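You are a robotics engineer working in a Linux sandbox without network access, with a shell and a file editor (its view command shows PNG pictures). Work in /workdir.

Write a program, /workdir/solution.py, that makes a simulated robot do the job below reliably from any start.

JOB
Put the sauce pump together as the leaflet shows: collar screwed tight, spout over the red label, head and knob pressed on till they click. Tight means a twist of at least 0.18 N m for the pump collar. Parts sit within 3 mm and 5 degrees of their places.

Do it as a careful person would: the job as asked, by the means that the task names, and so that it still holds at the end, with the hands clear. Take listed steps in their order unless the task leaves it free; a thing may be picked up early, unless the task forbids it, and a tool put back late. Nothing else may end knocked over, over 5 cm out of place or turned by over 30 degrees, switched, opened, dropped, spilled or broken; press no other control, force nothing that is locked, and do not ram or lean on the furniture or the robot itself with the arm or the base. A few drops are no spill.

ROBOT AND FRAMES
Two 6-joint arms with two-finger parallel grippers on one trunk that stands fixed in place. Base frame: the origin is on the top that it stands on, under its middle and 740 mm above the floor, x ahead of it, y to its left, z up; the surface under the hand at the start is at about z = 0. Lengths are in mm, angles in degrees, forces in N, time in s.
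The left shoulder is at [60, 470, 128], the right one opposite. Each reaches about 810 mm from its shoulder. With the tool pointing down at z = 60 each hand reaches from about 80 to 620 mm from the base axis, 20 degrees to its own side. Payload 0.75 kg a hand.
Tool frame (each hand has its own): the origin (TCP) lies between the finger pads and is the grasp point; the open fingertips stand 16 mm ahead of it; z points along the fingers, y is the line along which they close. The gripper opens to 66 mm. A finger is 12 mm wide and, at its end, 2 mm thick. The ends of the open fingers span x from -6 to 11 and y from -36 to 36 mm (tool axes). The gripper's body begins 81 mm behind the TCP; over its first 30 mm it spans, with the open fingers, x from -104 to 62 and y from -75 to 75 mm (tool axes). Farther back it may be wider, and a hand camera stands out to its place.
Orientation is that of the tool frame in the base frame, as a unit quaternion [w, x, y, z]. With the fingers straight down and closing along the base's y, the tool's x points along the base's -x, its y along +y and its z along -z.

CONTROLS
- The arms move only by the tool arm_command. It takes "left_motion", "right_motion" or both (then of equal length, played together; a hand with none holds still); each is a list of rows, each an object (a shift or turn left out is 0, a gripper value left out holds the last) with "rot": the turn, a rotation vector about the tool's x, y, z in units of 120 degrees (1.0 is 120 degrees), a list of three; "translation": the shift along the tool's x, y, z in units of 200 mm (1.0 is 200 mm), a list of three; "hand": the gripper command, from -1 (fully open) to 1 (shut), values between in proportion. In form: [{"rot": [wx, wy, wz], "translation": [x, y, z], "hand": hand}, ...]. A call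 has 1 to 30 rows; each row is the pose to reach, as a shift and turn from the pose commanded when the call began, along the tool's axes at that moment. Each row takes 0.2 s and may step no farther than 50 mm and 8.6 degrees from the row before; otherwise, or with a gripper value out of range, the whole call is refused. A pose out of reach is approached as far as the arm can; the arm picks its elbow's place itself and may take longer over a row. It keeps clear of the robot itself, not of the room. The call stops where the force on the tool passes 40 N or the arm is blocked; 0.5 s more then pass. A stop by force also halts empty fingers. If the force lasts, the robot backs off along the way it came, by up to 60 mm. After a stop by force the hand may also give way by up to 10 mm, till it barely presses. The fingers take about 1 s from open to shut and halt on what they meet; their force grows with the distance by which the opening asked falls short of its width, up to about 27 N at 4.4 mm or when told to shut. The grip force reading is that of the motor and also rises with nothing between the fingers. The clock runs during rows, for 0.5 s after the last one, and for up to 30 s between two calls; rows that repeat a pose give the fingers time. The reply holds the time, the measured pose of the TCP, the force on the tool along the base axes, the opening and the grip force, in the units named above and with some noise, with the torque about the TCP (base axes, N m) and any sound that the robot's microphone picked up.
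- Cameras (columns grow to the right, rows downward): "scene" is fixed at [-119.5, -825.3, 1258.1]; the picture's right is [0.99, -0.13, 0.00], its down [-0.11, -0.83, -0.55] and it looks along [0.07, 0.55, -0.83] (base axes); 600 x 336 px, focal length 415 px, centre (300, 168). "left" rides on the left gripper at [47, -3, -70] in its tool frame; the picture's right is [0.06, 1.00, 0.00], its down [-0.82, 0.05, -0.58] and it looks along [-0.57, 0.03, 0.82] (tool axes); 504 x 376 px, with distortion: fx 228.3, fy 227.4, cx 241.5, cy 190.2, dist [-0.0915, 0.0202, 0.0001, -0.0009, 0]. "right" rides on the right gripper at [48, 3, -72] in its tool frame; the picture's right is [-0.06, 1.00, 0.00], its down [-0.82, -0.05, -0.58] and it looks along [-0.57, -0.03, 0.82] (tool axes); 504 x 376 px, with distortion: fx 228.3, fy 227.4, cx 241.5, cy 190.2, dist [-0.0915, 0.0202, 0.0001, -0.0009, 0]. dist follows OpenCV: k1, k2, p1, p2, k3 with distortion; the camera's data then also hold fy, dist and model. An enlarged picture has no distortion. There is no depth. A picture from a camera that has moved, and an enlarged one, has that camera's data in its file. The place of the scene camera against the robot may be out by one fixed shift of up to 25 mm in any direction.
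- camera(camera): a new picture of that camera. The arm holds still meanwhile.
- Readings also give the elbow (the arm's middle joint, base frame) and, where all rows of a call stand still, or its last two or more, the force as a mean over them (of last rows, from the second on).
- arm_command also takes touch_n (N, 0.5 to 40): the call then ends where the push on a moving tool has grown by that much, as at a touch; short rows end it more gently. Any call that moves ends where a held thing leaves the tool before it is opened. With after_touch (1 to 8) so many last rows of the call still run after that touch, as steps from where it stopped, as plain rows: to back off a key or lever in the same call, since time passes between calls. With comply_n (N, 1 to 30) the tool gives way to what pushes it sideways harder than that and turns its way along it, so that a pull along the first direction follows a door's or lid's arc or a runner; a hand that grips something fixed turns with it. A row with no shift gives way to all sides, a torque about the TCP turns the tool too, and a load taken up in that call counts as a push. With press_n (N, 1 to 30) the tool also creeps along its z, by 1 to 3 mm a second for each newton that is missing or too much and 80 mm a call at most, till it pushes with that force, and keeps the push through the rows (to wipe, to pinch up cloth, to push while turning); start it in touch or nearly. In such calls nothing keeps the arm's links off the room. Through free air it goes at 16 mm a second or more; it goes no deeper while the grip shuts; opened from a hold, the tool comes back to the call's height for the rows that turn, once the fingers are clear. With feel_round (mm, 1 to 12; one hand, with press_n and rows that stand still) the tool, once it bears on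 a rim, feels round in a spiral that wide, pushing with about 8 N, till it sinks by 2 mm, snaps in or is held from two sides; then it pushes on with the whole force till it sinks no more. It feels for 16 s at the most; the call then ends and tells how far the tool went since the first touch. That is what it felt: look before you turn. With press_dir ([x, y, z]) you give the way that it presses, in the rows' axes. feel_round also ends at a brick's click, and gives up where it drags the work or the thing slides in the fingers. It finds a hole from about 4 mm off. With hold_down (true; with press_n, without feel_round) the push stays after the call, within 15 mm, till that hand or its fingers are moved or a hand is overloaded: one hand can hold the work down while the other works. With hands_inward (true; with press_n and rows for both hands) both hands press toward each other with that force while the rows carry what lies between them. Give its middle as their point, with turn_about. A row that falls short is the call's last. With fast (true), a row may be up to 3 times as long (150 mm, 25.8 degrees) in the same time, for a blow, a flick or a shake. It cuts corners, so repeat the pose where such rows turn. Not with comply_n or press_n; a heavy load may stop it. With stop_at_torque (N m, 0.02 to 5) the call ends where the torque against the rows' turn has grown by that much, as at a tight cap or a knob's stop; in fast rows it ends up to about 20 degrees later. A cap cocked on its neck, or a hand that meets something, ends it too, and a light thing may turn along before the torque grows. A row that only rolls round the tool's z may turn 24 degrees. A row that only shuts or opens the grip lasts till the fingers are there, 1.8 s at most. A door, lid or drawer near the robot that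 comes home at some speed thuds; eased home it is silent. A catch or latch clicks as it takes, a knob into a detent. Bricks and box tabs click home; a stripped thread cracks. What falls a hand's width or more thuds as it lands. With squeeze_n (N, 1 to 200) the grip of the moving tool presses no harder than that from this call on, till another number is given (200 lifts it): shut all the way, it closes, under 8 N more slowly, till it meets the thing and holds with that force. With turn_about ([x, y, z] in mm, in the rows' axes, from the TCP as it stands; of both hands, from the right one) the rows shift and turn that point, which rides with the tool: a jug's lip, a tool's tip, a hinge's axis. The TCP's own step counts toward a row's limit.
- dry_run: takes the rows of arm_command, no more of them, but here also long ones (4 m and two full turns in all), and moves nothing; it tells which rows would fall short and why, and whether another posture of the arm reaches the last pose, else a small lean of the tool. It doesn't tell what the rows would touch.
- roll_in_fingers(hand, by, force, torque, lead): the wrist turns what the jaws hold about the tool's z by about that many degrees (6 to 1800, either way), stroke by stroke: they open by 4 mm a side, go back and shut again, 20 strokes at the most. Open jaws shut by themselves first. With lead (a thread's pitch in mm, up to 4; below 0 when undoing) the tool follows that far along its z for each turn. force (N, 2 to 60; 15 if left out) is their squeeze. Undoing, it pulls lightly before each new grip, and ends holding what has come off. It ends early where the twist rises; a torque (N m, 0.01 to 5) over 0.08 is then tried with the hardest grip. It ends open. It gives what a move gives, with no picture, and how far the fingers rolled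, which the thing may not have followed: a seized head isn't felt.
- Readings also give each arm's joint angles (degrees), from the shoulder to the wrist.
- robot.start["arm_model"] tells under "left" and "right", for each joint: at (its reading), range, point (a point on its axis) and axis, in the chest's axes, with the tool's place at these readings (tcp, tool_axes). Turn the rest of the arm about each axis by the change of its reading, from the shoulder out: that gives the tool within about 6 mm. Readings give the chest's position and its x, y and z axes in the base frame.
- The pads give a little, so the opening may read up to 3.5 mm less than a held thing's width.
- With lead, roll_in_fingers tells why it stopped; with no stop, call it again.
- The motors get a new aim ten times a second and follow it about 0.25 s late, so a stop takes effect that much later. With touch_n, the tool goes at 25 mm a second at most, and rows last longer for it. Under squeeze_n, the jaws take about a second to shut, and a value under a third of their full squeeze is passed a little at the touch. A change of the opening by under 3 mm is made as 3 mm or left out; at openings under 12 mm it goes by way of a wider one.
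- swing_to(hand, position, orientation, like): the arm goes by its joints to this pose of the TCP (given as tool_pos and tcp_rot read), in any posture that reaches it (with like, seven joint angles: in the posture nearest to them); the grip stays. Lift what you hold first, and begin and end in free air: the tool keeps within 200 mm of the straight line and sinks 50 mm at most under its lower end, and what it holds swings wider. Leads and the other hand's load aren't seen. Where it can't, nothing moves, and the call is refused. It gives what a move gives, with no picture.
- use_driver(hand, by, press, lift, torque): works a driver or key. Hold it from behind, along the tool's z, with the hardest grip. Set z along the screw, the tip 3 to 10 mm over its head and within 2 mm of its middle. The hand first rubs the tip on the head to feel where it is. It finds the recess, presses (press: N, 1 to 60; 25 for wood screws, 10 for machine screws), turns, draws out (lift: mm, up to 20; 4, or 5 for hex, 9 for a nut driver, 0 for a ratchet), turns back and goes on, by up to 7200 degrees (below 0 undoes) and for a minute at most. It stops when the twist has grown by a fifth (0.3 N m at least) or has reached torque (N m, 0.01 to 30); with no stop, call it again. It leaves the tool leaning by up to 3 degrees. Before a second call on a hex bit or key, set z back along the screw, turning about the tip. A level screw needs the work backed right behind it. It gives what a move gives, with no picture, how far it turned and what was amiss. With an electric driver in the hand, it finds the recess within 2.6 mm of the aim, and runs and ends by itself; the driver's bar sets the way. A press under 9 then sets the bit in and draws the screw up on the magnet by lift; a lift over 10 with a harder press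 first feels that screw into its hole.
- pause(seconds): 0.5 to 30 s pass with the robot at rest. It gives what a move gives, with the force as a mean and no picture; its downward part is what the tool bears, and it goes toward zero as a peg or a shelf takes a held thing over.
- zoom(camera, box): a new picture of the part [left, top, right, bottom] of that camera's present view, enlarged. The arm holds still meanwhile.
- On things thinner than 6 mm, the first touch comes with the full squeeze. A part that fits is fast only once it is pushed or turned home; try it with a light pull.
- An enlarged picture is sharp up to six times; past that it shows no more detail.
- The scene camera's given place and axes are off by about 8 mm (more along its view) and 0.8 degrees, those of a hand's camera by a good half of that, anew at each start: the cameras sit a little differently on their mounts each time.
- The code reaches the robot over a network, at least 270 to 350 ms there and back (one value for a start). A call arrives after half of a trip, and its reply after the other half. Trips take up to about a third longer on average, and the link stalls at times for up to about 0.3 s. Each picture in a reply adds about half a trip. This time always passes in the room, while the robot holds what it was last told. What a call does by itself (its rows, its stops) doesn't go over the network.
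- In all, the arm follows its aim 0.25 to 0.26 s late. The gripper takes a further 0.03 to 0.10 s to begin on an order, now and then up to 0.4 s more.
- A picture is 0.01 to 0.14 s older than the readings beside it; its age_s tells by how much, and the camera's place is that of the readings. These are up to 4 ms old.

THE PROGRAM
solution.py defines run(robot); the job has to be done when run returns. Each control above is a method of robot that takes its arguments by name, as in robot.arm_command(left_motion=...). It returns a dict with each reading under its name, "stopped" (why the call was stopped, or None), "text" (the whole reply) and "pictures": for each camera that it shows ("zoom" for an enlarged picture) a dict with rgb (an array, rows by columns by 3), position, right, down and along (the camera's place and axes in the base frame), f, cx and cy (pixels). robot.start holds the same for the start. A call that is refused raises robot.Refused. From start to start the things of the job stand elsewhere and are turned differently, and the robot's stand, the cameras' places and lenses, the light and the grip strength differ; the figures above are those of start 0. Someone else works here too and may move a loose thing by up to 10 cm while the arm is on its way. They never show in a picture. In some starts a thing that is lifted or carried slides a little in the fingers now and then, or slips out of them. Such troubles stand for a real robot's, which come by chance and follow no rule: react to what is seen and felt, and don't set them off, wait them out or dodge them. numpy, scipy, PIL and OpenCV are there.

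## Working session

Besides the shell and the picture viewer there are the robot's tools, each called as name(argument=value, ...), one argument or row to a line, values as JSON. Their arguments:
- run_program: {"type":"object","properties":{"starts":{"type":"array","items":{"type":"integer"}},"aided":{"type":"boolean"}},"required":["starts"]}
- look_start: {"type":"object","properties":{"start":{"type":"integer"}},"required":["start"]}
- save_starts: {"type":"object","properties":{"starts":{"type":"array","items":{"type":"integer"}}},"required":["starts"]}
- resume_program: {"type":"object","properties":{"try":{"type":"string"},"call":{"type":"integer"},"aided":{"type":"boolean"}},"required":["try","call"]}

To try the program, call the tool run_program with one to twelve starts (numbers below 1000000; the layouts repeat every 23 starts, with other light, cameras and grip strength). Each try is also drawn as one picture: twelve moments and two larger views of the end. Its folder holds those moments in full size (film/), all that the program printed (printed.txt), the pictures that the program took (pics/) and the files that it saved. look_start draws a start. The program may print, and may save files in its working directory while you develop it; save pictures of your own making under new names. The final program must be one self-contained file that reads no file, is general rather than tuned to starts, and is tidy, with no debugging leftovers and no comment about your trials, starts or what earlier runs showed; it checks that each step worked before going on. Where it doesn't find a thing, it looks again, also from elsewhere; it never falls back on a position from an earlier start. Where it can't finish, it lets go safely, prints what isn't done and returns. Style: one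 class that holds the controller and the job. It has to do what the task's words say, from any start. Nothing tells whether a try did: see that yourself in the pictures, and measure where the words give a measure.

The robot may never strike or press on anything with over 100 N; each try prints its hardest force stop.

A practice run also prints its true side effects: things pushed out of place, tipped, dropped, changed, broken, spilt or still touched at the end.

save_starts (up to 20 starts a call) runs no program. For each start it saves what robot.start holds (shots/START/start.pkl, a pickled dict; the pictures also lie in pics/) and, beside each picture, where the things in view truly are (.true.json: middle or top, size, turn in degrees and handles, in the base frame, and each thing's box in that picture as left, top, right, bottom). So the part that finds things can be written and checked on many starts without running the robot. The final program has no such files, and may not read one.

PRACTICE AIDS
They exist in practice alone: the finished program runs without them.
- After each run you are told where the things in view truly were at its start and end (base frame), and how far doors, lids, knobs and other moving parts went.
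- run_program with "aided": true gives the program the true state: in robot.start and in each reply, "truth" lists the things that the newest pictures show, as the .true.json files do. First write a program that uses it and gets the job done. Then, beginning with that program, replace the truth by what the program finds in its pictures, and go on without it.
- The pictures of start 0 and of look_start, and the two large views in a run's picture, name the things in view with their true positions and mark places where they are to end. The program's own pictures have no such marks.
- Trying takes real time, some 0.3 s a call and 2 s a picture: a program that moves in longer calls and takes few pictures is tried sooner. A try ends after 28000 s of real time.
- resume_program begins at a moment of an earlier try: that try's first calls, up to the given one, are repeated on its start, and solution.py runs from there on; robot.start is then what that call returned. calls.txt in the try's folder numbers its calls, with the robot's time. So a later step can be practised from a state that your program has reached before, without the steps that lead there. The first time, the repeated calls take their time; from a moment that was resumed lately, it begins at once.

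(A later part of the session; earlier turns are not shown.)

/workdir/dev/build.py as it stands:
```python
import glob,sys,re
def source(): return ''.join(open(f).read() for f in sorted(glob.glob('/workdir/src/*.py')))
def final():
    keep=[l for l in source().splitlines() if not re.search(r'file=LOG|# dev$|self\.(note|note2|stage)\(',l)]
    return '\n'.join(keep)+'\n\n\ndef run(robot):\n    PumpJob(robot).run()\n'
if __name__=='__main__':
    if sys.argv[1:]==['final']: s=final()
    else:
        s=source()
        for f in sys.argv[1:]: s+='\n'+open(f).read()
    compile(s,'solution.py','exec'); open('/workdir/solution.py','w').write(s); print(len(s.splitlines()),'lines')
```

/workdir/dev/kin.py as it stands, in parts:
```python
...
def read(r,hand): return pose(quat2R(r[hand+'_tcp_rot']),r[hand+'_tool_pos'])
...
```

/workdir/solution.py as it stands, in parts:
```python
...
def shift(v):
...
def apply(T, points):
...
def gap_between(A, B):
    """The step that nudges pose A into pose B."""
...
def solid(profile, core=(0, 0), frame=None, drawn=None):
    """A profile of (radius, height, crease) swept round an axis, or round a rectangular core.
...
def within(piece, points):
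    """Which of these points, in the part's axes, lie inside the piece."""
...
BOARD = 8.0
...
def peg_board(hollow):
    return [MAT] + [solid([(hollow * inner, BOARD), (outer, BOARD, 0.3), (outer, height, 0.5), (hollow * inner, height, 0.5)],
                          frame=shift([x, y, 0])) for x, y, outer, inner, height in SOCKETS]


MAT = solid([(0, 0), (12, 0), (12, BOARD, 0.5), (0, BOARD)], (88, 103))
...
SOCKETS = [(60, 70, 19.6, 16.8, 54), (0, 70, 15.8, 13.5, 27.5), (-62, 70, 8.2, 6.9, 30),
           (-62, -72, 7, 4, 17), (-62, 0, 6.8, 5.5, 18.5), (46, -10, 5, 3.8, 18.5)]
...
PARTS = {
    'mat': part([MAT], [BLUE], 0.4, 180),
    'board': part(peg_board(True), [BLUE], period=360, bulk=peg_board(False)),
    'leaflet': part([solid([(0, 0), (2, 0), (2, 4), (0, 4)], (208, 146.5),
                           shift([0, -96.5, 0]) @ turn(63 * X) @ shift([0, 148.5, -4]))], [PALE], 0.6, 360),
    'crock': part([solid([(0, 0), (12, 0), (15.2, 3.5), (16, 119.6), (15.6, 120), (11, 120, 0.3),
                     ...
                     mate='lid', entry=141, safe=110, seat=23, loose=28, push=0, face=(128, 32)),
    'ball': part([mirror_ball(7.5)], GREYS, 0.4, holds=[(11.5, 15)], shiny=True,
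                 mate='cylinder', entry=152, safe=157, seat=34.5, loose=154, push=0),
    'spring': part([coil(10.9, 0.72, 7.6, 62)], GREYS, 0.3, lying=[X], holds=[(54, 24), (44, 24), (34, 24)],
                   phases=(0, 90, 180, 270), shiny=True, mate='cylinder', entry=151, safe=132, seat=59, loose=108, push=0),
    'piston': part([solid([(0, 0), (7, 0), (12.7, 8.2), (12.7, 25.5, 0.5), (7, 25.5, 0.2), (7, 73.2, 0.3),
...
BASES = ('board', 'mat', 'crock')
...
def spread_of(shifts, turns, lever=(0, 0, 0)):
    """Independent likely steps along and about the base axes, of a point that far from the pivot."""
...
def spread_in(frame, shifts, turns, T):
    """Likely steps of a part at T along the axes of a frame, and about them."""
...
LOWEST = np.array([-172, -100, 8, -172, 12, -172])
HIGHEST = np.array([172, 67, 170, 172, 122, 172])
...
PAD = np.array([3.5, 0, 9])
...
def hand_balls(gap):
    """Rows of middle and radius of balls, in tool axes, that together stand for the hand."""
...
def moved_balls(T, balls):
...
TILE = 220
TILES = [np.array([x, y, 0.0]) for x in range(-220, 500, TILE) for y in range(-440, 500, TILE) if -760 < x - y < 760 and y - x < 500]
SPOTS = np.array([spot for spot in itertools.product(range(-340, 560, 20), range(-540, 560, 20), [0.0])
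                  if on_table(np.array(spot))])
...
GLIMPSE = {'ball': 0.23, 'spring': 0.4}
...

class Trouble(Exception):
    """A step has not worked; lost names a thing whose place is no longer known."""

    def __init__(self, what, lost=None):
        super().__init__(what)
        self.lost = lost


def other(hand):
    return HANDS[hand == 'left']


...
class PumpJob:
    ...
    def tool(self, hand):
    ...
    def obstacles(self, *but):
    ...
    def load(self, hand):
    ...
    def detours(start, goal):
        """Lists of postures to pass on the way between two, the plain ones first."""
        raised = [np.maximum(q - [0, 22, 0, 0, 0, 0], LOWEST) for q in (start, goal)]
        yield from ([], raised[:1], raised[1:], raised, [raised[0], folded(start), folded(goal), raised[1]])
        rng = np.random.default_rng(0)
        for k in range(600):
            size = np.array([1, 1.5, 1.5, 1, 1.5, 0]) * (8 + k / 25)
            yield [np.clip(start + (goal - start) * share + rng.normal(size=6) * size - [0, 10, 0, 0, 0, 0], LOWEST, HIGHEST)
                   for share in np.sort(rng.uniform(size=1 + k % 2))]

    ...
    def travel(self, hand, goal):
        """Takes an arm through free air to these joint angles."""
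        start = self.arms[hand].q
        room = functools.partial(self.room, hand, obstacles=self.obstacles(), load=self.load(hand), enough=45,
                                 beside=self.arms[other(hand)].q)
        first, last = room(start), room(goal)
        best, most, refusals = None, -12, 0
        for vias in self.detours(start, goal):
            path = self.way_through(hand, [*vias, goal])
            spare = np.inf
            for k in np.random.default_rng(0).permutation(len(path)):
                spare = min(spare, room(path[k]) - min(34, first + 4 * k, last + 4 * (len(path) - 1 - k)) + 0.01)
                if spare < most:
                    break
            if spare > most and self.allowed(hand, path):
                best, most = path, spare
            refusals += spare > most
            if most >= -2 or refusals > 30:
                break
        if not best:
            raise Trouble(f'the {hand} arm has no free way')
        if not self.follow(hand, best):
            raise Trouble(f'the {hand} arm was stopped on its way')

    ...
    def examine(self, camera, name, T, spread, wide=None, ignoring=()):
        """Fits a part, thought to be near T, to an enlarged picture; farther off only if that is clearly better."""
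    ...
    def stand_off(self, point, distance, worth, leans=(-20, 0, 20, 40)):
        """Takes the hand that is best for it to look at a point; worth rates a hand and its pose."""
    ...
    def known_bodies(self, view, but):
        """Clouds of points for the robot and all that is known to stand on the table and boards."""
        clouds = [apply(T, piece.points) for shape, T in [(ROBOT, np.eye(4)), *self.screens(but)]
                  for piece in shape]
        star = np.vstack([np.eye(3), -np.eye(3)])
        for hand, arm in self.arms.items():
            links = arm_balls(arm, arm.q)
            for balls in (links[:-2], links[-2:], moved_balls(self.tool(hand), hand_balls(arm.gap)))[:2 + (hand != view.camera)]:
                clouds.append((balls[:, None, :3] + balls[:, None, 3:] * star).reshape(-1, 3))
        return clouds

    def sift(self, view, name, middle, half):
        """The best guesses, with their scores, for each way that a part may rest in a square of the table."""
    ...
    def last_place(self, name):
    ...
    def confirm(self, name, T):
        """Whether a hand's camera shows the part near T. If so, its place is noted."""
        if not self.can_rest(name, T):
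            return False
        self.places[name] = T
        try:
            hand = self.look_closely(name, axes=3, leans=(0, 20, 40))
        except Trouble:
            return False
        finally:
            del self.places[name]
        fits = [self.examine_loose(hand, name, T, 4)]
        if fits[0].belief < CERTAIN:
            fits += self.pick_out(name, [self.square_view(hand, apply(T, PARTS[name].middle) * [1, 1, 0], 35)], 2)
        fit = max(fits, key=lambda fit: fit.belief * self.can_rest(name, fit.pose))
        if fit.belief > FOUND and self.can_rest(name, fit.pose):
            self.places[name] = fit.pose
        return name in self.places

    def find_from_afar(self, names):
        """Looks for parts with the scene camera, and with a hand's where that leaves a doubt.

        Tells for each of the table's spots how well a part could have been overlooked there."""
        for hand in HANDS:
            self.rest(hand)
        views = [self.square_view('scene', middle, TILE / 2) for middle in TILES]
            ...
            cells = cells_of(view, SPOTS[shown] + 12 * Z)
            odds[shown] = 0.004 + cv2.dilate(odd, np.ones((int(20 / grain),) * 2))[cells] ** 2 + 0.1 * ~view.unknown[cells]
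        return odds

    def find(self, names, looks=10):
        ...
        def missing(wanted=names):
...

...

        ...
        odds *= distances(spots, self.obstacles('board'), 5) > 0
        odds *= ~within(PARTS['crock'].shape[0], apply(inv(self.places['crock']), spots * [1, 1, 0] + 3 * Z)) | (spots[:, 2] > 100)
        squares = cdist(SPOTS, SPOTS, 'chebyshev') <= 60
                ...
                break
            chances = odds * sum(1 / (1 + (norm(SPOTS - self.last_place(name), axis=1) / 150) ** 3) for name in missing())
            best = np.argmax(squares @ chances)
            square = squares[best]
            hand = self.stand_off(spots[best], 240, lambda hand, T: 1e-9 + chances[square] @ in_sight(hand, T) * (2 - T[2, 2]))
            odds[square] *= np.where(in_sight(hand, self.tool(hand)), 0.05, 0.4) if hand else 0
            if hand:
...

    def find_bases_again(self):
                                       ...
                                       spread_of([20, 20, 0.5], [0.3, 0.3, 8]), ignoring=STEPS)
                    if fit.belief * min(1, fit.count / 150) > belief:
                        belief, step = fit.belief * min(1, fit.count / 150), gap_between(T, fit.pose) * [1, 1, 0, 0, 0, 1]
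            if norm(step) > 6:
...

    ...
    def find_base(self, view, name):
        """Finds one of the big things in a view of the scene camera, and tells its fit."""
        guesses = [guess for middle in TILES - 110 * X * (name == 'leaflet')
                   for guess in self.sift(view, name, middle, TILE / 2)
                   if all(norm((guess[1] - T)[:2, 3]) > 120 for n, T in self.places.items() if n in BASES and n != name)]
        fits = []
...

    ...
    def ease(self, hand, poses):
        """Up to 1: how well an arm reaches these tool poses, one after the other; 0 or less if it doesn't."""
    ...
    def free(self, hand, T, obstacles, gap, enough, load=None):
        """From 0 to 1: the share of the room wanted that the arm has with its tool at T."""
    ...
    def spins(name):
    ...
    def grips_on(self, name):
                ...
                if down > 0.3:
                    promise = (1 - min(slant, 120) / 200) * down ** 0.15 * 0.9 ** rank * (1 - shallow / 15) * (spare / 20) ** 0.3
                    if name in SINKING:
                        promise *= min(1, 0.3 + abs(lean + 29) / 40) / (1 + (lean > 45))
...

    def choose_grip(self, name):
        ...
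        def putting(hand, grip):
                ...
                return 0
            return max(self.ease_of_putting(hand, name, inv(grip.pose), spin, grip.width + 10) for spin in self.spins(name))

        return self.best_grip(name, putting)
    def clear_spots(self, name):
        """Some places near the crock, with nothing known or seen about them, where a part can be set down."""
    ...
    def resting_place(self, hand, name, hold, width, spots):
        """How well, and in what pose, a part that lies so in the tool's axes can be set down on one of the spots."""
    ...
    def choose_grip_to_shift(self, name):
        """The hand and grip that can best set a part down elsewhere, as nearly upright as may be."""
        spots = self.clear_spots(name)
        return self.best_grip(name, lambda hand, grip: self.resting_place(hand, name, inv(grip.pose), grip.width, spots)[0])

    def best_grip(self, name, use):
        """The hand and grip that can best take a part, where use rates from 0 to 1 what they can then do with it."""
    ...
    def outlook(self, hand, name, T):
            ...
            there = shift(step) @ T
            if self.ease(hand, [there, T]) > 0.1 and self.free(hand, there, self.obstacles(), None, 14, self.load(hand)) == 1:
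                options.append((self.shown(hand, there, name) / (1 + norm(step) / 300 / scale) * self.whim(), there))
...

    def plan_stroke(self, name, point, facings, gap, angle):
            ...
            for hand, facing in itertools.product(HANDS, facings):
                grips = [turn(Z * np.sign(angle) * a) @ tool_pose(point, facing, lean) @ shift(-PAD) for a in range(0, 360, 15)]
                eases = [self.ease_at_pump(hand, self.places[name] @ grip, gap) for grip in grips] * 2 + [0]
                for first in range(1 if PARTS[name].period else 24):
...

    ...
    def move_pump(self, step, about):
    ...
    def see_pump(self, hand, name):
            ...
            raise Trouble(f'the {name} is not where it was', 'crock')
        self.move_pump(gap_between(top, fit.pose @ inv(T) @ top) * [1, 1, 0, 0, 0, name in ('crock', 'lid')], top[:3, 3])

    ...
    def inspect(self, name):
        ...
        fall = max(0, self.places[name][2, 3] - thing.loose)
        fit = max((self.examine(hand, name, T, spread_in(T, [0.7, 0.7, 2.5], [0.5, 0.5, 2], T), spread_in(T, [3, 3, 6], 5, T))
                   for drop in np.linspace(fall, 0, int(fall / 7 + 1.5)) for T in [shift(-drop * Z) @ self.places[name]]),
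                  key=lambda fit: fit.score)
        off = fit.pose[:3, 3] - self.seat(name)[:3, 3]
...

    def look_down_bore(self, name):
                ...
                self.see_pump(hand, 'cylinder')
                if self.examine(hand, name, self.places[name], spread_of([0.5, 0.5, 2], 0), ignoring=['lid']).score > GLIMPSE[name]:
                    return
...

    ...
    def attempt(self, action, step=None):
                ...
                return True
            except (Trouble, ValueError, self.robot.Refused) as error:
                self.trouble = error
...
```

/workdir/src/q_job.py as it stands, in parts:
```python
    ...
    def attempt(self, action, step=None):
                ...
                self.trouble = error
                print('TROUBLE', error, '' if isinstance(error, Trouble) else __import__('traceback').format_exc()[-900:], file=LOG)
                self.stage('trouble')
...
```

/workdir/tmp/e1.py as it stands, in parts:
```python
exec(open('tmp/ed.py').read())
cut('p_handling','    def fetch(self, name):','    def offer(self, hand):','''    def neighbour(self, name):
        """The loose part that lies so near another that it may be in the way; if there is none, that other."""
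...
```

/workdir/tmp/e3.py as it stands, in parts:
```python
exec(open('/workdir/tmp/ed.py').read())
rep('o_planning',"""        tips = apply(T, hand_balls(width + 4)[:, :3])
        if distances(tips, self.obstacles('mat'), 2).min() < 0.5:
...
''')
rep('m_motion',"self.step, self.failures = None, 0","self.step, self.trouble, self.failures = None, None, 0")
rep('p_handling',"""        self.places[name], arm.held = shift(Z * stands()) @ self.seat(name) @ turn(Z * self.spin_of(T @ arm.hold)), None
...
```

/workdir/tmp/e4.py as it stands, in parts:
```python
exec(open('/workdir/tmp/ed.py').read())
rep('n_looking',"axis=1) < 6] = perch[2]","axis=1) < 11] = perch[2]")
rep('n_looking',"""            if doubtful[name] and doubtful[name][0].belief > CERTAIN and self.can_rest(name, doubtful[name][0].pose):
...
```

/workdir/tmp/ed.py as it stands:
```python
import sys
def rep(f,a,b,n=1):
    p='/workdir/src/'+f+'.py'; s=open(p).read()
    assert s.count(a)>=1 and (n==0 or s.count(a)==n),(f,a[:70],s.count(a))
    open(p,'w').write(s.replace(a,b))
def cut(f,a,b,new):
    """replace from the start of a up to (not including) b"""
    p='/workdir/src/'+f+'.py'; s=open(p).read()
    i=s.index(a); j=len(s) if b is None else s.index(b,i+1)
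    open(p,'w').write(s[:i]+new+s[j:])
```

```bash
cd /workdir; cat > tmp/e2.py <<'E'
exec(open('tmp/ed.py').read())
import glob,re
cut('m_motion','class Trouble(Exception):','def other(hand):','''def trouble(what, lost=None):
    """The error for a step that has not worked; lost names a thing whose place is no longer known."""
    error = RuntimeError(what)
    error.lost = lost
    return error


''')
for f in glob.glob('src/*.py'):
    s=open(f).read(); s=s.replace('raise Trouble(','raise trouble(').replace('except Trouble:','except RuntimeError:'); open(f,'w').write(s)
rep('q_job',"except (Trouble, ValueError, self.robot.Refused) as error:","except (RuntimeError, ValueError, LookupError, cv2.error, self.robot.Refused) as error:")
rep('q_job',"isinstance(error, Trouble)","hasattr(error, 'lost')")
rep('c_parts','''    return [MAT] + [solid([(hollow * inner, BOARD), (outer, BOARD, 0.3), (outer, height, 0.5), (hollow * inner, height, 0.5)],
                          frame=shift([x, y, 0])) for x, y, outer, inner, height in SOCKETS]''','''    return [MAT] + [solid([(hollow * inner, BOARD), (outer, BOARD, 0.3), (outer, height, 0.5),
                           (hollow * inner, height, 0.5)], frame=shift([x, y, 0]))
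                    for x, y, outer, inner, height in SOCKETS]''')
rep('c_parts','''shiny=True, mate='cylinder', entry=151, safe=132''','''shiny=True,
                   mate='cylinder', entry=151, safe=132''')
rep('m_motion','''for y in range(-440, 500, TILE) if -760''','''for y in range(-440, 500, TILE)
         if -760''')
rep('m_motion','''            yield [np.clip(start + (goal - start) * share + rng.normal(size=6) * size - [0, 10, 0, 0, 0, 0], LOWEST, HIGHEST)
                   for share in np.sort(rng.uniform(size=1 + k % 2))]''','''            vias = start + np.outer(np.sort(rng.uniform(size=1 + k % 2)), goal - start) - [0, 10, 0, 0, 0, 0]
            yield np.clip(vias + rng.normal(size=vias.shape) * size, LOWEST, HIGHEST)''')
rep('n_looking','''            for balls in (links[:-2], links[-2:], moved_balls(self.tool(hand), hand_balls(arm.gap)))[:2 + (hand != view.camera)]:''',
'''            gripper = [moved_balls(self.tool(hand), hand_balls(arm.gap))] * (hand != view.camera)
            for balls in (links[:-2], links[-2:], *gripper):''')
rep('n_looking','''            odds[shown] = 0.004 + cv2.dilate(odd, np.ones((int(20 / grain),) * 2))[cells] ** 2 + 0.1 * ~view.unknown[cells]''',
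'''            odd = cv2.dilate(odd, np.ones((int(20 / grain),) * 2))
            odds[shown] = 0.004 + odd[cells] ** 2 + 0.1 * ~view.unknown[cells]''')
rep('n_looking','''        odds *= ~within(PARTS['crock'].shape[0], apply(inv(self.places['crock']), spots * [1, 1, 0] + 3 * Z)) | (spots[:, 2] > 100)''',
'''        in_crock = within(PARTS['crock'].shape[0], apply(inv(self.places['crock']), SPOTS + 3 * Z))
        odds *= ~in_crock | (spots[:, 2] > 100)''')
rep('n_looking','''            chances = odds * sum(1 / (1 + (norm(SPOTS - self.last_place(name), axis=1) / 150) ** 3) for name in missing())''',
'''            chances = odds * sum(1 / (1 + (norm(SPOTS - self.last_place(name), axis=1) / 150) ** 3)
                                 for name in missing())''')
rep('n_looking','''self.stand_off(spots[best], 240, lambda hand, T: 1e-9''','''self.stand_off(spots[best], 240,
                                  lambda hand, T: 1e-9''')
rep('n_looking','''                    if fit.belief * min(1, fit.count / 150) > belief:
                        belief, step = fit.belief * min(1, fit.count / 150), gap_between(T, fit.pose) * [1, 1, 0, 0, 0, 1]''',
'''                    weight = fit.belief * min(1, fit.count / 150)
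                    if weight > belief:
                        belief, step = weight, gap_between(T, fit.pose) * [1, 1, 0, 0, 0, 1]''')
rep('n_looking','''        guesses = [guess for middle in TILES - 110 * X * (name == 'leaflet')
                   for guess in self.sift(view, name, middle, TILE / 2)
                   if all(norm((guess[1] - T)[:2, 3]) > 120 for n, T in self.places.items() if n in BASES and n != name)]''',
'''        others = [T for n, T in self.places.items() if n in BASES and n != name]
        guesses = [guess for middle in TILES - 110 * X * (name == 'leaflet')
                   for guess in self.sift(view, name, middle, TILE / 2)
                   if all(norm((guess[1] - T)[:2, 3]) > 120 for T in others)]''')
rep('o_planning','''                    promise = (1 - min(slant, 120) / 200) * down ** 0.15 * 0.9 ** rank * (1 - shallow / 15) * (spare / 20) ** 0.3''',
'''                    promise = (1 - min(slant, 120) / 200) * down ** 0.15
                    promise *= 0.9 ** rank * (1 - shallow / 15) * (spare / 20) ** 0.3''')
rep('o_planning','''grip.width + 10) for spin in self.spins(name))''','''grip.width + 10)
                       for spin in self.spins(name))''')
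rep('o_planning','''        spots = self.clear_spots(name)
        return self.best_grip(name, lambda hand, grip: self.resting_place(hand, name, inv(grip.pose), grip.width, spots)[0])''',
'''        def setting_down(hand, grip):
            return self.resting_place(hand, name, inv(grip.pose), grip.width, spots)[0]

        spots = self.clear_spots(name)
        return self.best_grip(name, setting_down)''')
rep('o_planning','''            if self.ease(hand, [there, T]) > 0.1 and self.free(hand, there, self.obstacles(), None, 14, self.load(hand)) == 1:''',
'''            if (self.ease(hand, [there, T]) > 0.1
                    and self.free(hand, there, self.obstacles(), None, 14, self.load(hand)) == 1):''')
rep('o_planning','''@ shift(-PAD) for a in range(0, 360, 15)]''','''@ shift(-PAD)
                         for a in range(0, 360, 15)]''')
rep('p_handling','''        self.move_pump(gap_between(top, fit.pose @ inv(T) @ top) * [1, 1, 0, 0, 0, name in ('crock', 'lid')], top[:3, 3])''',
'''        step = gap_between(top, fit.pose @ inv(T) @ top)
        self.move_pump(step * [1, 1, 0, 0, 0, name in ('crock', 'lid')], top[:3, 3])''')
rep('q_job','''        fit = max((self.examine(hand, name, T, spread_in(T, [0.7, 0.7, 2.5], [0.5, 0.5, 2], T), spread_in(T, [3, 3, 6], 5, T))
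                   for drop in np.linspace(fall, 0, int(fall / 7 + 1.5)) for T in [shift(-drop * Z) @ self.places[name]]),
                  key=lambda fit: fit.score)''','''        guesses = [shift(-drop * Z) @ self.places[name] for drop in np.linspace(fall, 0, int(fall / 7 + 1.5))]
        fit = max((self.examine(hand, name, T, spread_in(T, [0.7, 0.7, 2.5], [0.5, 0.5, 2], T),
                                spread_in(T, [3, 3, 6], 5, T)) for T in guesses), key=lambda fit: fit.score)''')
rep('q_job','''                if self.examine(hand, name, self.places[name], spread_of([0.5, 0.5, 2], 0), ignoring=['lid']).score > GLIMPSE[name]:''',
'''                fit = self.examine(hand, name, self.places[name], spread_of([0.5, 0.5, 2], 0), ignoring=['lid'])
                if fit.score > GLIMPSE[name]:''')
E
python3 tmp/e2.py; python3 dev/build.py final; python3 dev/lint.py; grep -n "trouble\b" solution.py | grep -v "raise trouble"
```

```text
2164 lines
undefined []
class PumpJob
attrs never read ['lost']
>> 2137 print(f'Given up: {self.trouble}.')
>> 2160 print('Not done: ' + ', '.join(to_do) if to_do else 'The pump is put together.')
872:def trouble(what, lost=None):
924:        self.step, self.trouble, self.failures = None, None, 0
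2119:        lost = getattr(self.trouble, 'lost', None)
2124:        self.trouble = None
2131:                if self.trouble:
2136:                self.trouble = error
2137:        print(f'Given up: {self.trouble}.')
```

```bash
cd /workdir; cat src/b_shapes.py src/d_vision.py | sed -n 1,520p
```

```text
# ---------------------------------------------------------------- shapes

RASTER = 0.1


def solid(profile, core=(0, 0), frame=None, drawn=None):
    """A profile of (radius, height, crease) swept round an axis, or round a rectangular core.

    The profile runs up the outside and down the inside; crease tells how well an edge shows
    where it is not an outline. A piece that is drawn by a function of its own hides nothing."""
    profile = np.array([(*p, 0)[:3] for p in profile], float)
    low = profile[:, 1].min()
    cells = np.round((profile[:, :2] - [0, low]) / RASTER).astype(np.int32) + [3, 3]
    cells[profile[:, 0] == 0, 0] = 0
    mask = np.zeros(cells.max(0)[::-1] + 4, np.uint8)
    cv2.fillPoly(mask, [cells], 1)
    frame = np.eye(4) if frame is None else frame
    half = (profile[:, 1].max() - low) / 2
    piece = SimpleNamespace(profile=profile, core=np.array(core, float), low=low, frame=frame, drawn=drawn,
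                            middle=apply(frame, Z * (low + half)),
                            radius=np.hypot(half, norm(core) + profile[:, 0].max()),
                            mask=cv2.erode(mask, np.ones((5, 5), np.uint8)) > 0)
    piece.points = points_on(piece)
    return piece


def tube(a, b, radius, rounded=False):
    length = norm(np.subtract(b, a))
    dome = [(1, 0), (0.87, 0.5), (0.5, 0.87), (0, 1)] if rounded else [(1, 0), (0, 0)]
    return solid([(0, 0), (radius, 0), *(radius * np.array(dome) + [0, length])],
                 frame=shift(a) @ swing(Z, unit(np.subtract(b, a))))


def curve_rows(points, weight):
    along = np.gradient(points, axis=0)
    return np.c_[points, along / norm(along, axis=1, keepdims=True), np.broadcast_to(weight, len(points))]


def coil(radius, wire, pitch, length):
    """A spring of nine turns. Its edges are its wire's and its outline; any just beyond count against it."""
    outer = radius + wire
    profile = [(0, 0), (outer, 0), (outer, length), (0, length)]
    outline = solid([(0, wire), (outer, wire, 1), (outer, length - wire, 1), (0, length - wire)])
    beyond = solid([(0, -6), (outer + 0.5, -6), (outer + 2.5, -4), (outer + 2.5, length + 4),
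                    (outer + 0.5, length + 6), (0, length + 6)])

    def drawn(eye, spacing):
        turns = np.linspace(-4.5, 4.5, int(18 * np.pi * radius / max(2 * spacing, 1.5)))
        heights = length / 2 + np.clip(turns * pitch, wire - length / 2, length / 2 - wire)
        points = np.c_[radius * np.cos(2 * np.pi * turns), radius * np.sin(2 * np.pi * turns), heights]
        side = np.cross(np.gradient(points, axis=0), points - eye)
        side *= wire / norm(side, axis=1, keepdims=True)
        sideways = norm(unit(eye - Z * length / 2)[:2]) ** 2
        weight = np.where(points[:, :2] @ eye[:2] > 0, 1, 0.5) * sideways
        return np.vstack([curve_rows(points + way * side, weight) for way in (-1, 1)]
                         + [piece_edges(piece, eye, spacing) * np.r_[np.ones(6), worth]
                            for piece, worth in ((outline, 1 - 0.6 * sideways), (beyond, -0.6))])
    return solid(profile, drawn=drawn)


def mirror_ball(radius):
    """A polished ball; the horizon that it mirrors shows better than its outline."""
    def drawn(eye, spacing):
        level = np.pad(rim_path(np.zeros(2), radius, spacing)[1], ((0, 0), (0, 1)))
        toward = unit(eye - Z * radius)
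        horizon = level + toward
        horizon /= norm(horizon, axis=1, keepdims=True)
        return np.vstack([curve_rows(radius * (Z + horizon), 1),
                          curve_rows(radius * (Z + apply(swing(Z, toward), level)), 0.6)])
    return solid(radius * np.array([(0, 0), (0.7, 0.3), (1, 1), (0.7, 1.7), (0, 2)]), drawn=drawn)


def block(corners, crease=0):
    """The convex body round these corners."""
    corners = np.array(corners, float)
    hull = ConvexHull(corners)
    seams = [(corners[np.delete(hull.simplices[a], k)], a, b)
             for a, beside in enumerate(hull.neighbors) for k, b in enumerate(beside)
             if a < b and hull.equations[a, :3] @ hull.equations[b, :3] < 0.99]
    middle = corners.mean(0)
    return SimpleNamespace(profile=None, drawn=None, faces=hull.equations, seams=seams, crease=crease,
                           middle=middle, radius=norm(corners - middle, axis=1).max())


def placed(shape, T):
    """A shape of swept pieces, moved to pose T."""
    return [SimpleNamespace(**{**vars(piece), 'frame': T @ piece.frame, 'middle': apply(T, piece.middle)})
            for piece in shape]


def within(piece, points):
    """Which of these points, in the part's axes, lie inside the piece."""
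    p = apply(inv(piece.frame), points)
    out = np.maximum(np.abs(p[..., :2]) - piece.core, 0)
    rows, columns = piece.mask.shape
    i = np.clip((p[..., 2] - piece.low) / RASTER + 3.5, 0, rows - 1).astype(int)
    j = np.clip(np.hypot(out[..., 0], out[..., 1]) / RASTER + 3.5, 0, columns - 1).astype(int)
    return piece.mask[i, j]


def hidden(piece, points, eye):
    """Which of these points, in the part's axes, the piece hides from the eye."""
    if piece.drawn:
        return np.zeros(len(points), bool)
    if piece.profile is None:
        here, there = (p @ piece.faces[:, :3].T + piece.faces[:, 3] + 0.1 for p in (points, eye))
        cuts = here / np.where(here == there, 1e-9, here - there)
        return (np.where(here > 0, np.where(there > 0, 2, cuts), 0).max(1)
                < np.where((here <= 0) & (there > 0), cuts, 1).min(1))
    to_piece = inv(piece.frame)
    p, e = apply(to_piece, points), apply(to_piece, eye)
    reach = piece.core + piece.profile[:, 0].max()
    box = np.array([[*-reach, piece.low], [*reach, piece.profile[:, 1].max()]])
    with np.errstate(divide='ignore', invalid='ignore'):
        cuts = (box[:, None] - p) / (e - p)
    enter, leave = np.maximum(cuts.min(0).max(1), 0), np.minimum(cuts.max(0).min(1), 1)
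    crossing = np.flatnonzero(leave > enter)
    result = np.zeros(len(p), bool)
    shares = enter[crossing, None] + (leave - enter)[crossing, None] * np.linspace(0, 1, 48) ** 1.5
    rays = points[crossing, None] + shares[..., None] * (eye - points[crossing])[:, None]
    result[crossing] = within(piece, rays).any(1)
    return result


def rim_path(core, radius, spacing):
    """Points round a rim, with their outward directions."""
    count = 4 * max(3, int(np.pi * radius / 2 / spacing))
    azimuth = (np.arange(count) + 0.5) * 2 * np.pi / count
    outward = [np.c_[np.cos(azimuth), np.sin(azimuth)]]
    centres = [np.sign(outward[0]) * core]
    for axis, side in itertools.product((0, 1), (-1, 1)):
        count = int(2 * core[axis] / spacing)
        centre, way = np.zeros((2, count, 2))
        centre[:, axis] = np.linspace(-core[axis], core[axis], count)
        centre[:, 1 - axis], way[:, 1 - axis] = side * core[1 - axis], side
        centres.append(centre)
        outward.append(way)
    outward = np.vstack(outward)
    return np.vstack(centres) + radius * outward, outward


def block_edges(piece, eye, spacing):
    facing = piece.faces[:, :3] @ eye + piece.faces[:, 3] > 0
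    rows = [np.zeros((0, 7))]
    for (start, end), a, b in piece.seams:
        weight = 1 if facing[a] != facing[b] else piece.crease * facing[a]
        count = int(norm(end - start) / spacing + 0.5) * (weight > 0)
        rows.append(np.c_[start + np.outer((np.arange(count) + 0.5) / max(count, 1), end - start),
                          np.tile([*unit(end - start), weight], (count, 1))])
    return np.vstack(rows)


def piece_edges(piece, eye, spacing):
    """Rows of point, direction and weight for the outlines and creases that face the eye."""
    if piece.drawn:
        return piece.drawn(eye, spacing)
    if piece.profile is None:
        return block_edges(piece, eye, spacing)
    eye = apply(inv(piece.frame), eye)
    corners = piece.profile[:, :2]
    runs = np.roll(corners, -1, 0) - corners
    normals = np.c_[runs[:, 1], -runs[:, 0]] / np.maximum(norm(runs, axis=1), 1e-9)[:, None]
    rows = [np.zeros((0, 7))]
    for k, (r, z, crease) in enumerate(piece.profile):
        if r > 0:
            flat, out = rim_path(piece.core, r, spacing)
            toward = ((eye[:2] - flat) * out).sum(1)
            before, after = (n[0] * toward + n[1] * (eye[2] - z) > 0 for n in normals[[k - 1, k]])
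            weight = np.where(before != after, 1.0, crease * (before & after))
            height = np.full(len(flat), z)
            rows.append(np.c_[flat, height, -out[:, 1], out[:, 0], 0 * height, weight][weight > 0])
        count = int(norm(runs[k]) / spacing + 0.5)
        if normals[k, 0] < 0.05 or not count:
            continue
        radii, heights = (corners[k] + np.outer((np.arange(count) + 0.5) / count, runs[k])).T
        quarters = list(itertools.product((-1, 1), (-1, 1))) if piece.core.any() else [(0, 0)]
        for quarter, side in itertools.product(quarters, (-1, 1)):
            centre = piece.core * quarter
            away = eye[:2] - centre
            cosine = (r - normals[k, 1] / normals[k, 0] * (eye[2] - z)) / max(norm(away), 1e-6)
            if abs(cosine) < 1:
                azimuth = np.radians(heading(away)) + side * np.arccos(cosine)
                out = np.array([np.cos(azimuth), np.sin(azimuth)])
                if (out * quarter >= 0).all():
                    along = np.tile([*unit(np.r_[runs[k, 0] * out, runs[k, 1]]), 1], (count, 1))
                    rows.append(np.c_[centre + np.outer(radii, out), heights, along])
    rows = np.vstack(rows)
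    return np.c_[apply(piece.frame, rows[:, :3]), rows[:, 3:6] @ piece.frame[:3, :3].T, rows[:, 6]]


def distance_to(piece, points):
    """How far these points, in the part's axes, are outside the piece."""
    if piece.profile is None:
        return (points @ piece.faces[:, :3].T + piece.faces[:, 3]).max(1)
    p = apply(inv(piece.frame), points)
    flat = np.c_[norm(np.maximum(np.abs(p[:, :2]) - piece.core, 0), axis=1), p[:, 2]]
    corners = piece.profile[:, :2]
    runs = np.roll(corners, -1, 0) - corners
    offsets = flat[:, None] - corners
    shares = np.clip((offsets * runs).sum(2) / np.maximum((runs ** 2).sum(1), 1e-9), 0, 1)
    return norm(offsets - shares[..., None] * runs, axis=2).min(1) * np.where(within(piece, points), -1, 1)


def points_on(piece):
    """Points on a swept piece's rims and walls, in the part's axes."""
    corners = piece.profile[:, :2]
    spots = np.vstack([corners, (corners[1:] + corners[:-1]) / 2])
    rims = [np.pad(rim_path(piece.core, r, 20)[0], ((0, 0), (0, 1)), constant_values=z)
            for r, z in spots[np.unique(np.round(spots / 3), axis=0, return_index=True)[1]]]
    return apply(piece.frame, np.vstack(rims))



# ---------------------------------------------------------------- pictures

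BINS = 8


def make_view(picture, pose):
    """A picture without distortion, taken from that pose (x right, y down, z along)."""
    rgb, f, cx, cy = picture['rgb'], picture['f'], picture['cx'], picture['cy']
    if 'dist' in picture:
        lens = np.array([[f, 0, cx], [0, picture['fy'], cy], [0, 0, 1]])
        rgb = cv2.undistort(rgb, lens, np.array(picture['dist']), None,
                            np.array([[f, 0, cx], [0, f, cy], [0, 0, 1]]))
    smooth = cv2.GaussianBlur(rgb.astype(np.float32), (0, 0), 1.0)
    slopes = np.dstack([cv2.Scharr(smooth, -1, 1, 0), cv2.Scharr(smooth, -1, 0, 1)]) / 32
    steepness = norm(slopes, axis=2)
    return SimpleNamespace(rgb=rgb, pose=pose, f=f, centre=np.array([cx, cy]) - 0.5, slopes=slopes.astype(np.float16),
                           size=np.array(rgb.shape[1::-1]), maps={}, nearness={}, screens=[], steepness=steepness,
                           grain=max(0.5, np.percentile(steepness, 40)))


def project(view, points):
    local = apply(inv(view.pose), points)
    return view.centre + view.f * local[..., :2] / np.maximum(local[..., 2:], 1)


def in_frame(view, pixels, margin=3):
    return ((pixels > margin) & (pixels < view.size - 1 - margin)).all(-1)


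def sight(view, pixels):
    """The directions in which these pixels look."""
    flat = (np.asarray(pixels, float) - view.centre) / view.f
    return np.concatenate([flat, np.ones_like(flat[..., :1])], -1) @ view.pose[:3, :3].T


def on_level(view, pixels, height):
    rays = sight(view, pixels)
    return view.pose[:3, 3] + rays * (height - view.pose[2, 3]) / rays[..., 2:]


def sample(image, pixels):
    pixels = pixels.astype(np.float32)
    return cv2.remap(image, pixels[..., 0], pixels[..., 1], cv2.INTER_LINEAR,
                     borderMode=cv2.BORDER_REPLICATE)


def edge_strength(view, slopes, normals):
    """From 0 to 1: how clearly these colour slopes show an edge with these normals."""
    across = slopes[..., :3] * normals[..., :1] + slopes[..., 3:] * normals[..., 1:]
    across = np.einsum('...i,...i', across, across)
    whole = np.einsum('...i,...i', slopes, slopes) + 1e-6
    return across / (across + np.float32(2.5 * view.grain) ** 2) * (across / whole) ** 3, across


def edge_maps(view, reach, dense=False):
    """For each of some directions, from 0 to 255: how near a pixel lies to such edges, or how dense they are."""
    key = reach | 1, dense
    if 'edges' not in view.maps:
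        angles = np.arange(BINS) * np.pi / BINS
        normals = np.c_[np.cos(angles), np.sin(angles)].astype(np.float32)
        slopes = view.slopes.astype(np.float32)
        view.maps['edges'] = [(255 * edge_strength(view, slopes, n)[0]).astype(np.uint8) for n in normals]
    if key not in view.nearness:
        patch = np.ones((reach | 1, reach | 1), np.uint8)
        view.nearness[key] = np.array([cv2.blur(m if dense else cv2.dilate(cv2.blur(m, (3, 3)), patch), patch.shape)
                                       for m in view.maps['edges']])
    return view.nearness[key]


def unhidden(view, points, screens):
    """Which of these points lie in the picture and behind none of the (shape, pose) screens."""
    eye = view.pose[:3, 3]
    keep = in_frame(view, project(view, points)) & ((points - eye) @ view.pose[:3, 2] > 10)
    for shape, T in screens:
        for piece in shape:
            keep[keep] = ~hidden(piece, apply(inv(T), points[keep]), apply(inv(T), eye))
    return keep


def edges_seen(view, shape, T, pitch=5):
    """The edge points of a shape at pose T that the view shows, about pitch pixels apart."""
    eye = view.pose[:3, 3]
    spacing = pitch * norm(T[:3, 3] - eye) / view.f
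    rows = np.vstack([piece_edges(piece, apply(inv(T), eye), spacing) for piece in shape])
    points = apply(T, rows[:, :3])
    keep = unhidden(view, points, [(shape, T)] + view.screens)
    rows, points = rows[keep], points[keep]
    pixels = project(view, points)
    along = project(view, points + 0.05 * rows[:, 3:6] @ T[:3, :3].T) - pixels
    along /= norm(along, axis=1, keepdims=True) + 1e-12
    moves = [np.tile(axis, (len(points), 1)) for axis in np.eye(3)]
    moves += [np.radians(np.cross(axis, points - T[:3, 3])) for axis in np.eye(3)]
    motion = np.stack([(project(view, points + 0.01 * m) - pixels) * 100 for m in moves], -1)
    return SimpleNamespace(pixels=pixels, along=along, normals=along[:, ::-1] * [1, -1],
                           weights=rows[:, 6], motion=motion, points=points)


def draw_from(edges, count, rng):
    """Some of the edge points, drawn by their weights, with their shares and the bins of their directions."""
    sizes = np.abs(edges.weights)
    pick = np.searchsorted(np.cumsum(sizes), (rng.permutation(count) + 0.5) * sizes.sum() / count)
    signs = np.sign(edges.weights[pick])
    bins = np.round(np.arctan2(*edges.normals[pick].T[::-1]) * BINS / np.pi).astype(int) % BINS
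    return pick, signs / max(1, (signs > 0).sum()), bins


def search_pose(view, shape, T, spread):
    """The pose near T whose edges lie best on the picture's; spread's columns are likely steps."""
    edges = edges_seen(view, shape, T)
    if len(edges.pixels) < 12:
        return T
    rng = np.random.default_rng(0)
    pick, weights, bins = draw_from(edges, 160, rng)
    pixels = edges.pixels[pick]
    motion = (edges.motion[pick] @ spread).reshape(2 * len(pick), -1)
    _, sizes, ways = np.linalg.svd(motion / np.sqrt(len(pick)), full_matrices=False)
    motion = (motion @ ways.T).astype(np.float32)
    reach = 2
    while np.prod(np.maximum(1, 3 * sizes / reach)) > 5000:
        reach *= 2
    guesses = rng.normal(size=(5000, len(sizes))) * 1.2
    for reach in [reach >> k for k in range(reach.bit_length())] + [1]:
        at = pixels + 0.5 + (guesses.astype(np.float32) @ motion.T).reshape(len(guesses), -1, 2)
        at = np.clip(at, 0, view.size - 1).astype(np.int32)
        scores = edge_maps(view, reach)[bins, at[..., 1], at[..., 0]] @ weights / 255
        best = guesses[np.argsort(0.008 * (guesses ** 2).sum(1) - scores)[:80]]
        scatter = np.minimum(0.6, 0.4 * reach / (sizes + 1e-6))
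        guesses = np.vstack([best, np.repeat(best, 25, 0) + rng.normal(size=(2000, len(sizes))) * scatter])
    return nudged(T, spread @ ways.T @ guesses[0])


def match_edges(view, edges, reach):
    """How far off, in pixels, the picture shows each edge point, and how clearly."""
    steps = np.arange(-2 * reach - 1, 2 * reach + 2) / 2
    across = edges.pixels[:, None] + steps[:, None] * edges.normals[:, None]
    spots = [across + k * edges.along[:, None] for k in (-2, 0, 2)]
    slopes = np.dstack([sum(sample(part, s) for s in spots) / 3
                        for part in (view.slopes[..., :3].astype(np.float32), view.slopes[..., 3:].astype(np.float32))])
    strength, power = edge_strength(view, slopes, edges.normals[:, None])
    size = np.sqrt(power)
    peak = (size[:, 1:-1] >= size[:, :-2]) & (size[:, 1:-1] > size[:, 2:])
    worth = peak * strength[:, 1:-1] * size[:, 1:-1] ** 0.3 * np.exp(-(steps[1:-1] / reach) ** 2)
    row, k = np.arange(len(size)), worth.argmax(1) + 1
    left, middle, right = size[row, k - 1], size[row, k], size[row, k + 1]
    fine = np.clip((right - left) / np.maximum(2 * (2 * middle - left - right), 1e-6), -0.5, 0.5)
    return steps[k] + fine / 2, strength[row, k] * (worth.max(1) > 0)


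def refine_pose(views, shape, T, spread, guess=None, reaches=(4, 3, 2, 2)):
    """Pulls the shape's edges on to those of the views. T and spread tell what was known before.

    The fit holds the pose, the share of the edges that was seen, and the pose's covariance."""
    pose = T if guess is None else guess
    state = np.linalg.lstsq(spread, gap_between(T, pose), rcond=None)[0]
    fit = SimpleNamespace(pose=pose, seen=0.0, count=0, cover=spread @ spread.T)
    for reach in reaches:
        found = [(edges, *match_edges(view, edges, reach)) for view in views
                 for edges in [edges_seen(view, shape, fit.pose)] if len(edges.pixels)]
        if sum(len(offs) for _, offs, _ in found) < 12:
            return fit
        slope = np.vstack([np.einsum('ni,nij->nj', e.normals, e.motion) for e, _, _ in found]) @ spread
        weights = np.concatenate([e.weights for e, _, _ in found])
        offs, clear = (np.concatenate([f[k] for f in found]) for k in (1, 2))
        step = np.zeros(len(state))
        for scale in (reach, reach / 2, reach / 3, reach / 3):
            trust = np.maximum(weights, 0) * clear / (1 + ((offs - slope @ step) / scale) ** 2) ** 2 / 4
            normal = slope.T @ (slope * trust[:, None]) + np.eye(len(state))
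            step = np.linalg.solve(normal, slope.T @ (trust * offs) - state)
        state = state + step
        near = np.exp(-((offs - slope @ step) / 1.5) ** 2)
        fit = SimpleNamespace(pose=nudged(fit.pose, spread @ step), count=len(offs),
                              seen=clear * near @ weights / max(1, weights[weights > 0].sum()),
                              cover=spread @ inv(normal) @ spread.T)
    return fit


def fit_pose(view, shape, T, spread):
    guess = search_pose(view, shape, T, spread)
    if norm(gap_between(T, guess)) > 6:
        guess = search_pose(view, shape, guess, 0.4 * spread)
    return refine_pose([view], shape, T, spread, guess)


def grounded(fit, correction=np.eye(4)):
    """The pose, level on the table, that looks most like a fit; correction is that of its camera's pose."""
    eye, T = (correction @ fit.view.pose)[:3, 3], correction @ fit.pose
    foot = eye + (T[:3, 3] - eye) * eye[2] / (eye[2] - T[2, 3])
    return shift(foot) @ turn(Z * heading(T[:3, 0]))


def spread_of(shifts, turns, lever=(0, 0, 0)):
    """Independent likely steps along and about the base axes, of a point that far from the pivot."""
    sizes = np.r_[np.broadcast_to(shifts, 3), np.broadcast_to(turns, 3)]
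    steps = np.eye(6)
    steps[:3, 3:] = np.radians(np.cross(np.eye(3), lever)).T
    return (steps * sizes)[:, sizes > 0]


def spread_in(frame, shifts, turns, T):
    """Likely steps of a part at T along the axes of a frame, and about them."""
    return np.kron(np.eye(2), frame[:3, :3]) @ spread_of(shifts, turns, apply(inv(frame), T[:3, 3]))


def colours_of(view):
    """The colour class of each pixel."""
    if 'colours' not in view.maps:
        r, g, b = cv2.split(cv2.blur(view.rgb, (3, 3)).astype(np.float32) + 6)
        tests = {BLUE: (b > 1.55 * r) & (b > 1.2 * g), RED: (r > 1.8 * g) & (r > 1.8 * b),
                 YELLOW: (g > 1.7 * b) & (r > 1.7 * b), BLACK: r + g + b < 280}
        view.maps['colours'] = np.select(list(tests.values()), list(tests), PALE).astype(np.uint8)
    return view.maps['colours']


def texture_of(view, point):
    """Which pixels show fine detail, as on a coil or a mirror ball, at the scale of things at that point."""
    if 'texture' not in view.maps:
        scale = view.f / norm(point - view.pose[:3, 3])
        grey = np.log(view.rgb.mean(2, dtype=np.float32) + 30)
        fine = np.abs(cv2.GaussianBlur(grey, (0, 0), 0.6 * scale) - cv2.GaussianBlur(grey, (0, 0), 1.5 * scale))
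        view.maps['texture'] = cv2.GaussianBlur(fine, (0, 0), scale) > 0.025
    return view.maps['texture']


def cells_of(view, points):
    """Rows and columns of the pixels that show these points, or of the nearest at the border."""
    at = np.clip(project(view, points) + 0.5, 0, view.size - 1).astype(np.int32)
    return at[..., 1], at[..., 0]


def explain(view, clouds, grain):
    """Marks the outlines of these clouds of points as known, and maps how far a pixel is from any edge.

    grain is the size of a pixel on the table."""
    known = np.zeros(view.size[::-1], np.uint8)
    for points in clouds:
        ahead = points[(points - view.pose[:3, 3]) @ view.pose[:3, 2] > 20]
        if len(ahead) > 2:
            cv2.fillConvexPoly(known, cv2.convexHull(np.round(project(view, ahead)).astype(np.int32)), 1)
    view.unknown = cv2.dilate(known, np.ones((5, 5), np.uint8)) == 0
    busy = cv2.medianBlur(((view.steepness > 4 * view.grain) & view.unknown).astype(np.uint8), 3)
    view.calm = cv2.distanceTransform(1 - busy, cv2.DIST_L2, 3) * grain


def looks_like(view, part, points):
    """From 0 to 1: whether enough of these points on a part (last axis but one) have its colours and texture."""
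    cells = cells_of(view, points)
    match = np.minimum(1, np.isin(np.arange(PALE + 1), part.colours)[colours_of(view)[cells]].mean(-1) / part.share)
    if part.shiny:
        match *= np.minimum(1, texture_of(view, points.reshape(-1, 3).mean(0))[cells].mean(-1) / 0.8) ** 2
    return match


def body_points(view, part, T):
    """Points inside a part's main piece at pose T that nothing else hides."""
    points = apply(T, part.inside)
    return points[unhidden(view, points, view.screens)]


def distinct(scores, points, apart, count):
    """The indices of the best scores whose points lie that far from those of all better ones."""
    chosen = []
    for k in np.argsort(np.negative(scores)):
        if len(chosen) < count and all(norm(points[k] - points[j]) > apart for j in chosen):
            chosen.append(k)
    return chosen


def scan(view, part, T, offsets, step, twist):
    """The scores and poses with which a part shows best, shifted from T by about one of the offsets.

    The offsets lie step apart; the part may also be turned by up to twist about the vertical.
    Edges that belong to known things count less, and so do those where edges are everywhere."""
    edges = edges_seen(view, part.shape, T)
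    inner = body_points(view, part, T)
    if len(edges.pixels) < 12 or len(inner) < 8:
        return []
    rng = np.random.default_rng(0)
    pick, weights, bins = draw_from(edges, 96, rng)
    middle = apply(T, part.middle)
    points = edges.points[pick]
    swirl = np.radians(np.cross(Z, points - middle))

    def rate(moves, count, reach):
        shifts = moves[:, None, :3] + moves[:, None, 3:] * swirl[:count]
        cells = cells_of(view, points[:count] + shifts)
        near, dense = (edge_maps(view, *kind)[(bins[:count], *cells)] / 255 for kind in ([reach], [21, True]))
        scores = ((near - dense) * (0.5 + 0.5 * view.unknown[cells])) @ np.maximum(weights[:count], -1.0 * (reach < 3))
        body = inner[:count // 2] + moves[:, None, :3]
        return (scores + 0.2 * part.shiny * view.unknown[cells_of(view, body)].mean(1)) * looks_like(view, part, body)

    reach = int(1.2 * step * view.f / norm(middle - view.pose[:3, 3]))
    coarse = np.c_[offsets, np.zeros(len(offsets))]
    coarse = coarse[np.argsort(-rate(coarse, 24, reach))[:200]]
    scores = rate(coarse, 96, reach)
    guesses = []
    for k in distinct(scores, coarse, 4 * step, 1 + 2 * part.shiny):
        moves = coarse[np.argsort(-scores)[:12]] if not guesses else coarse[[k] * 6]
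        for copies, scatter, reach, keep in ((50, 0.6, 2, 6), (40, 0.2, 1, 1)):
            moves = np.repeat(moves, copies, 0)
            moves += rng.normal(size=moves.shape) * [step, step, 0, twist] * scatter
            fine = rate(moves, 96, reach)
            moves = moves[np.argsort(-fine)[:keep]]
        guesses.append((fine.max(), nudged(T, np.r_[moves[0, :3], 0, 0, moves[0, 3]], middle)))
    return guesses
```

```bash
cd /workdir; python3 dev/build.py final; cp solution.py tmp/sol_043_final.py; cat > dev/verdict.py <<'E'
E
```

```text
2164 lines
```

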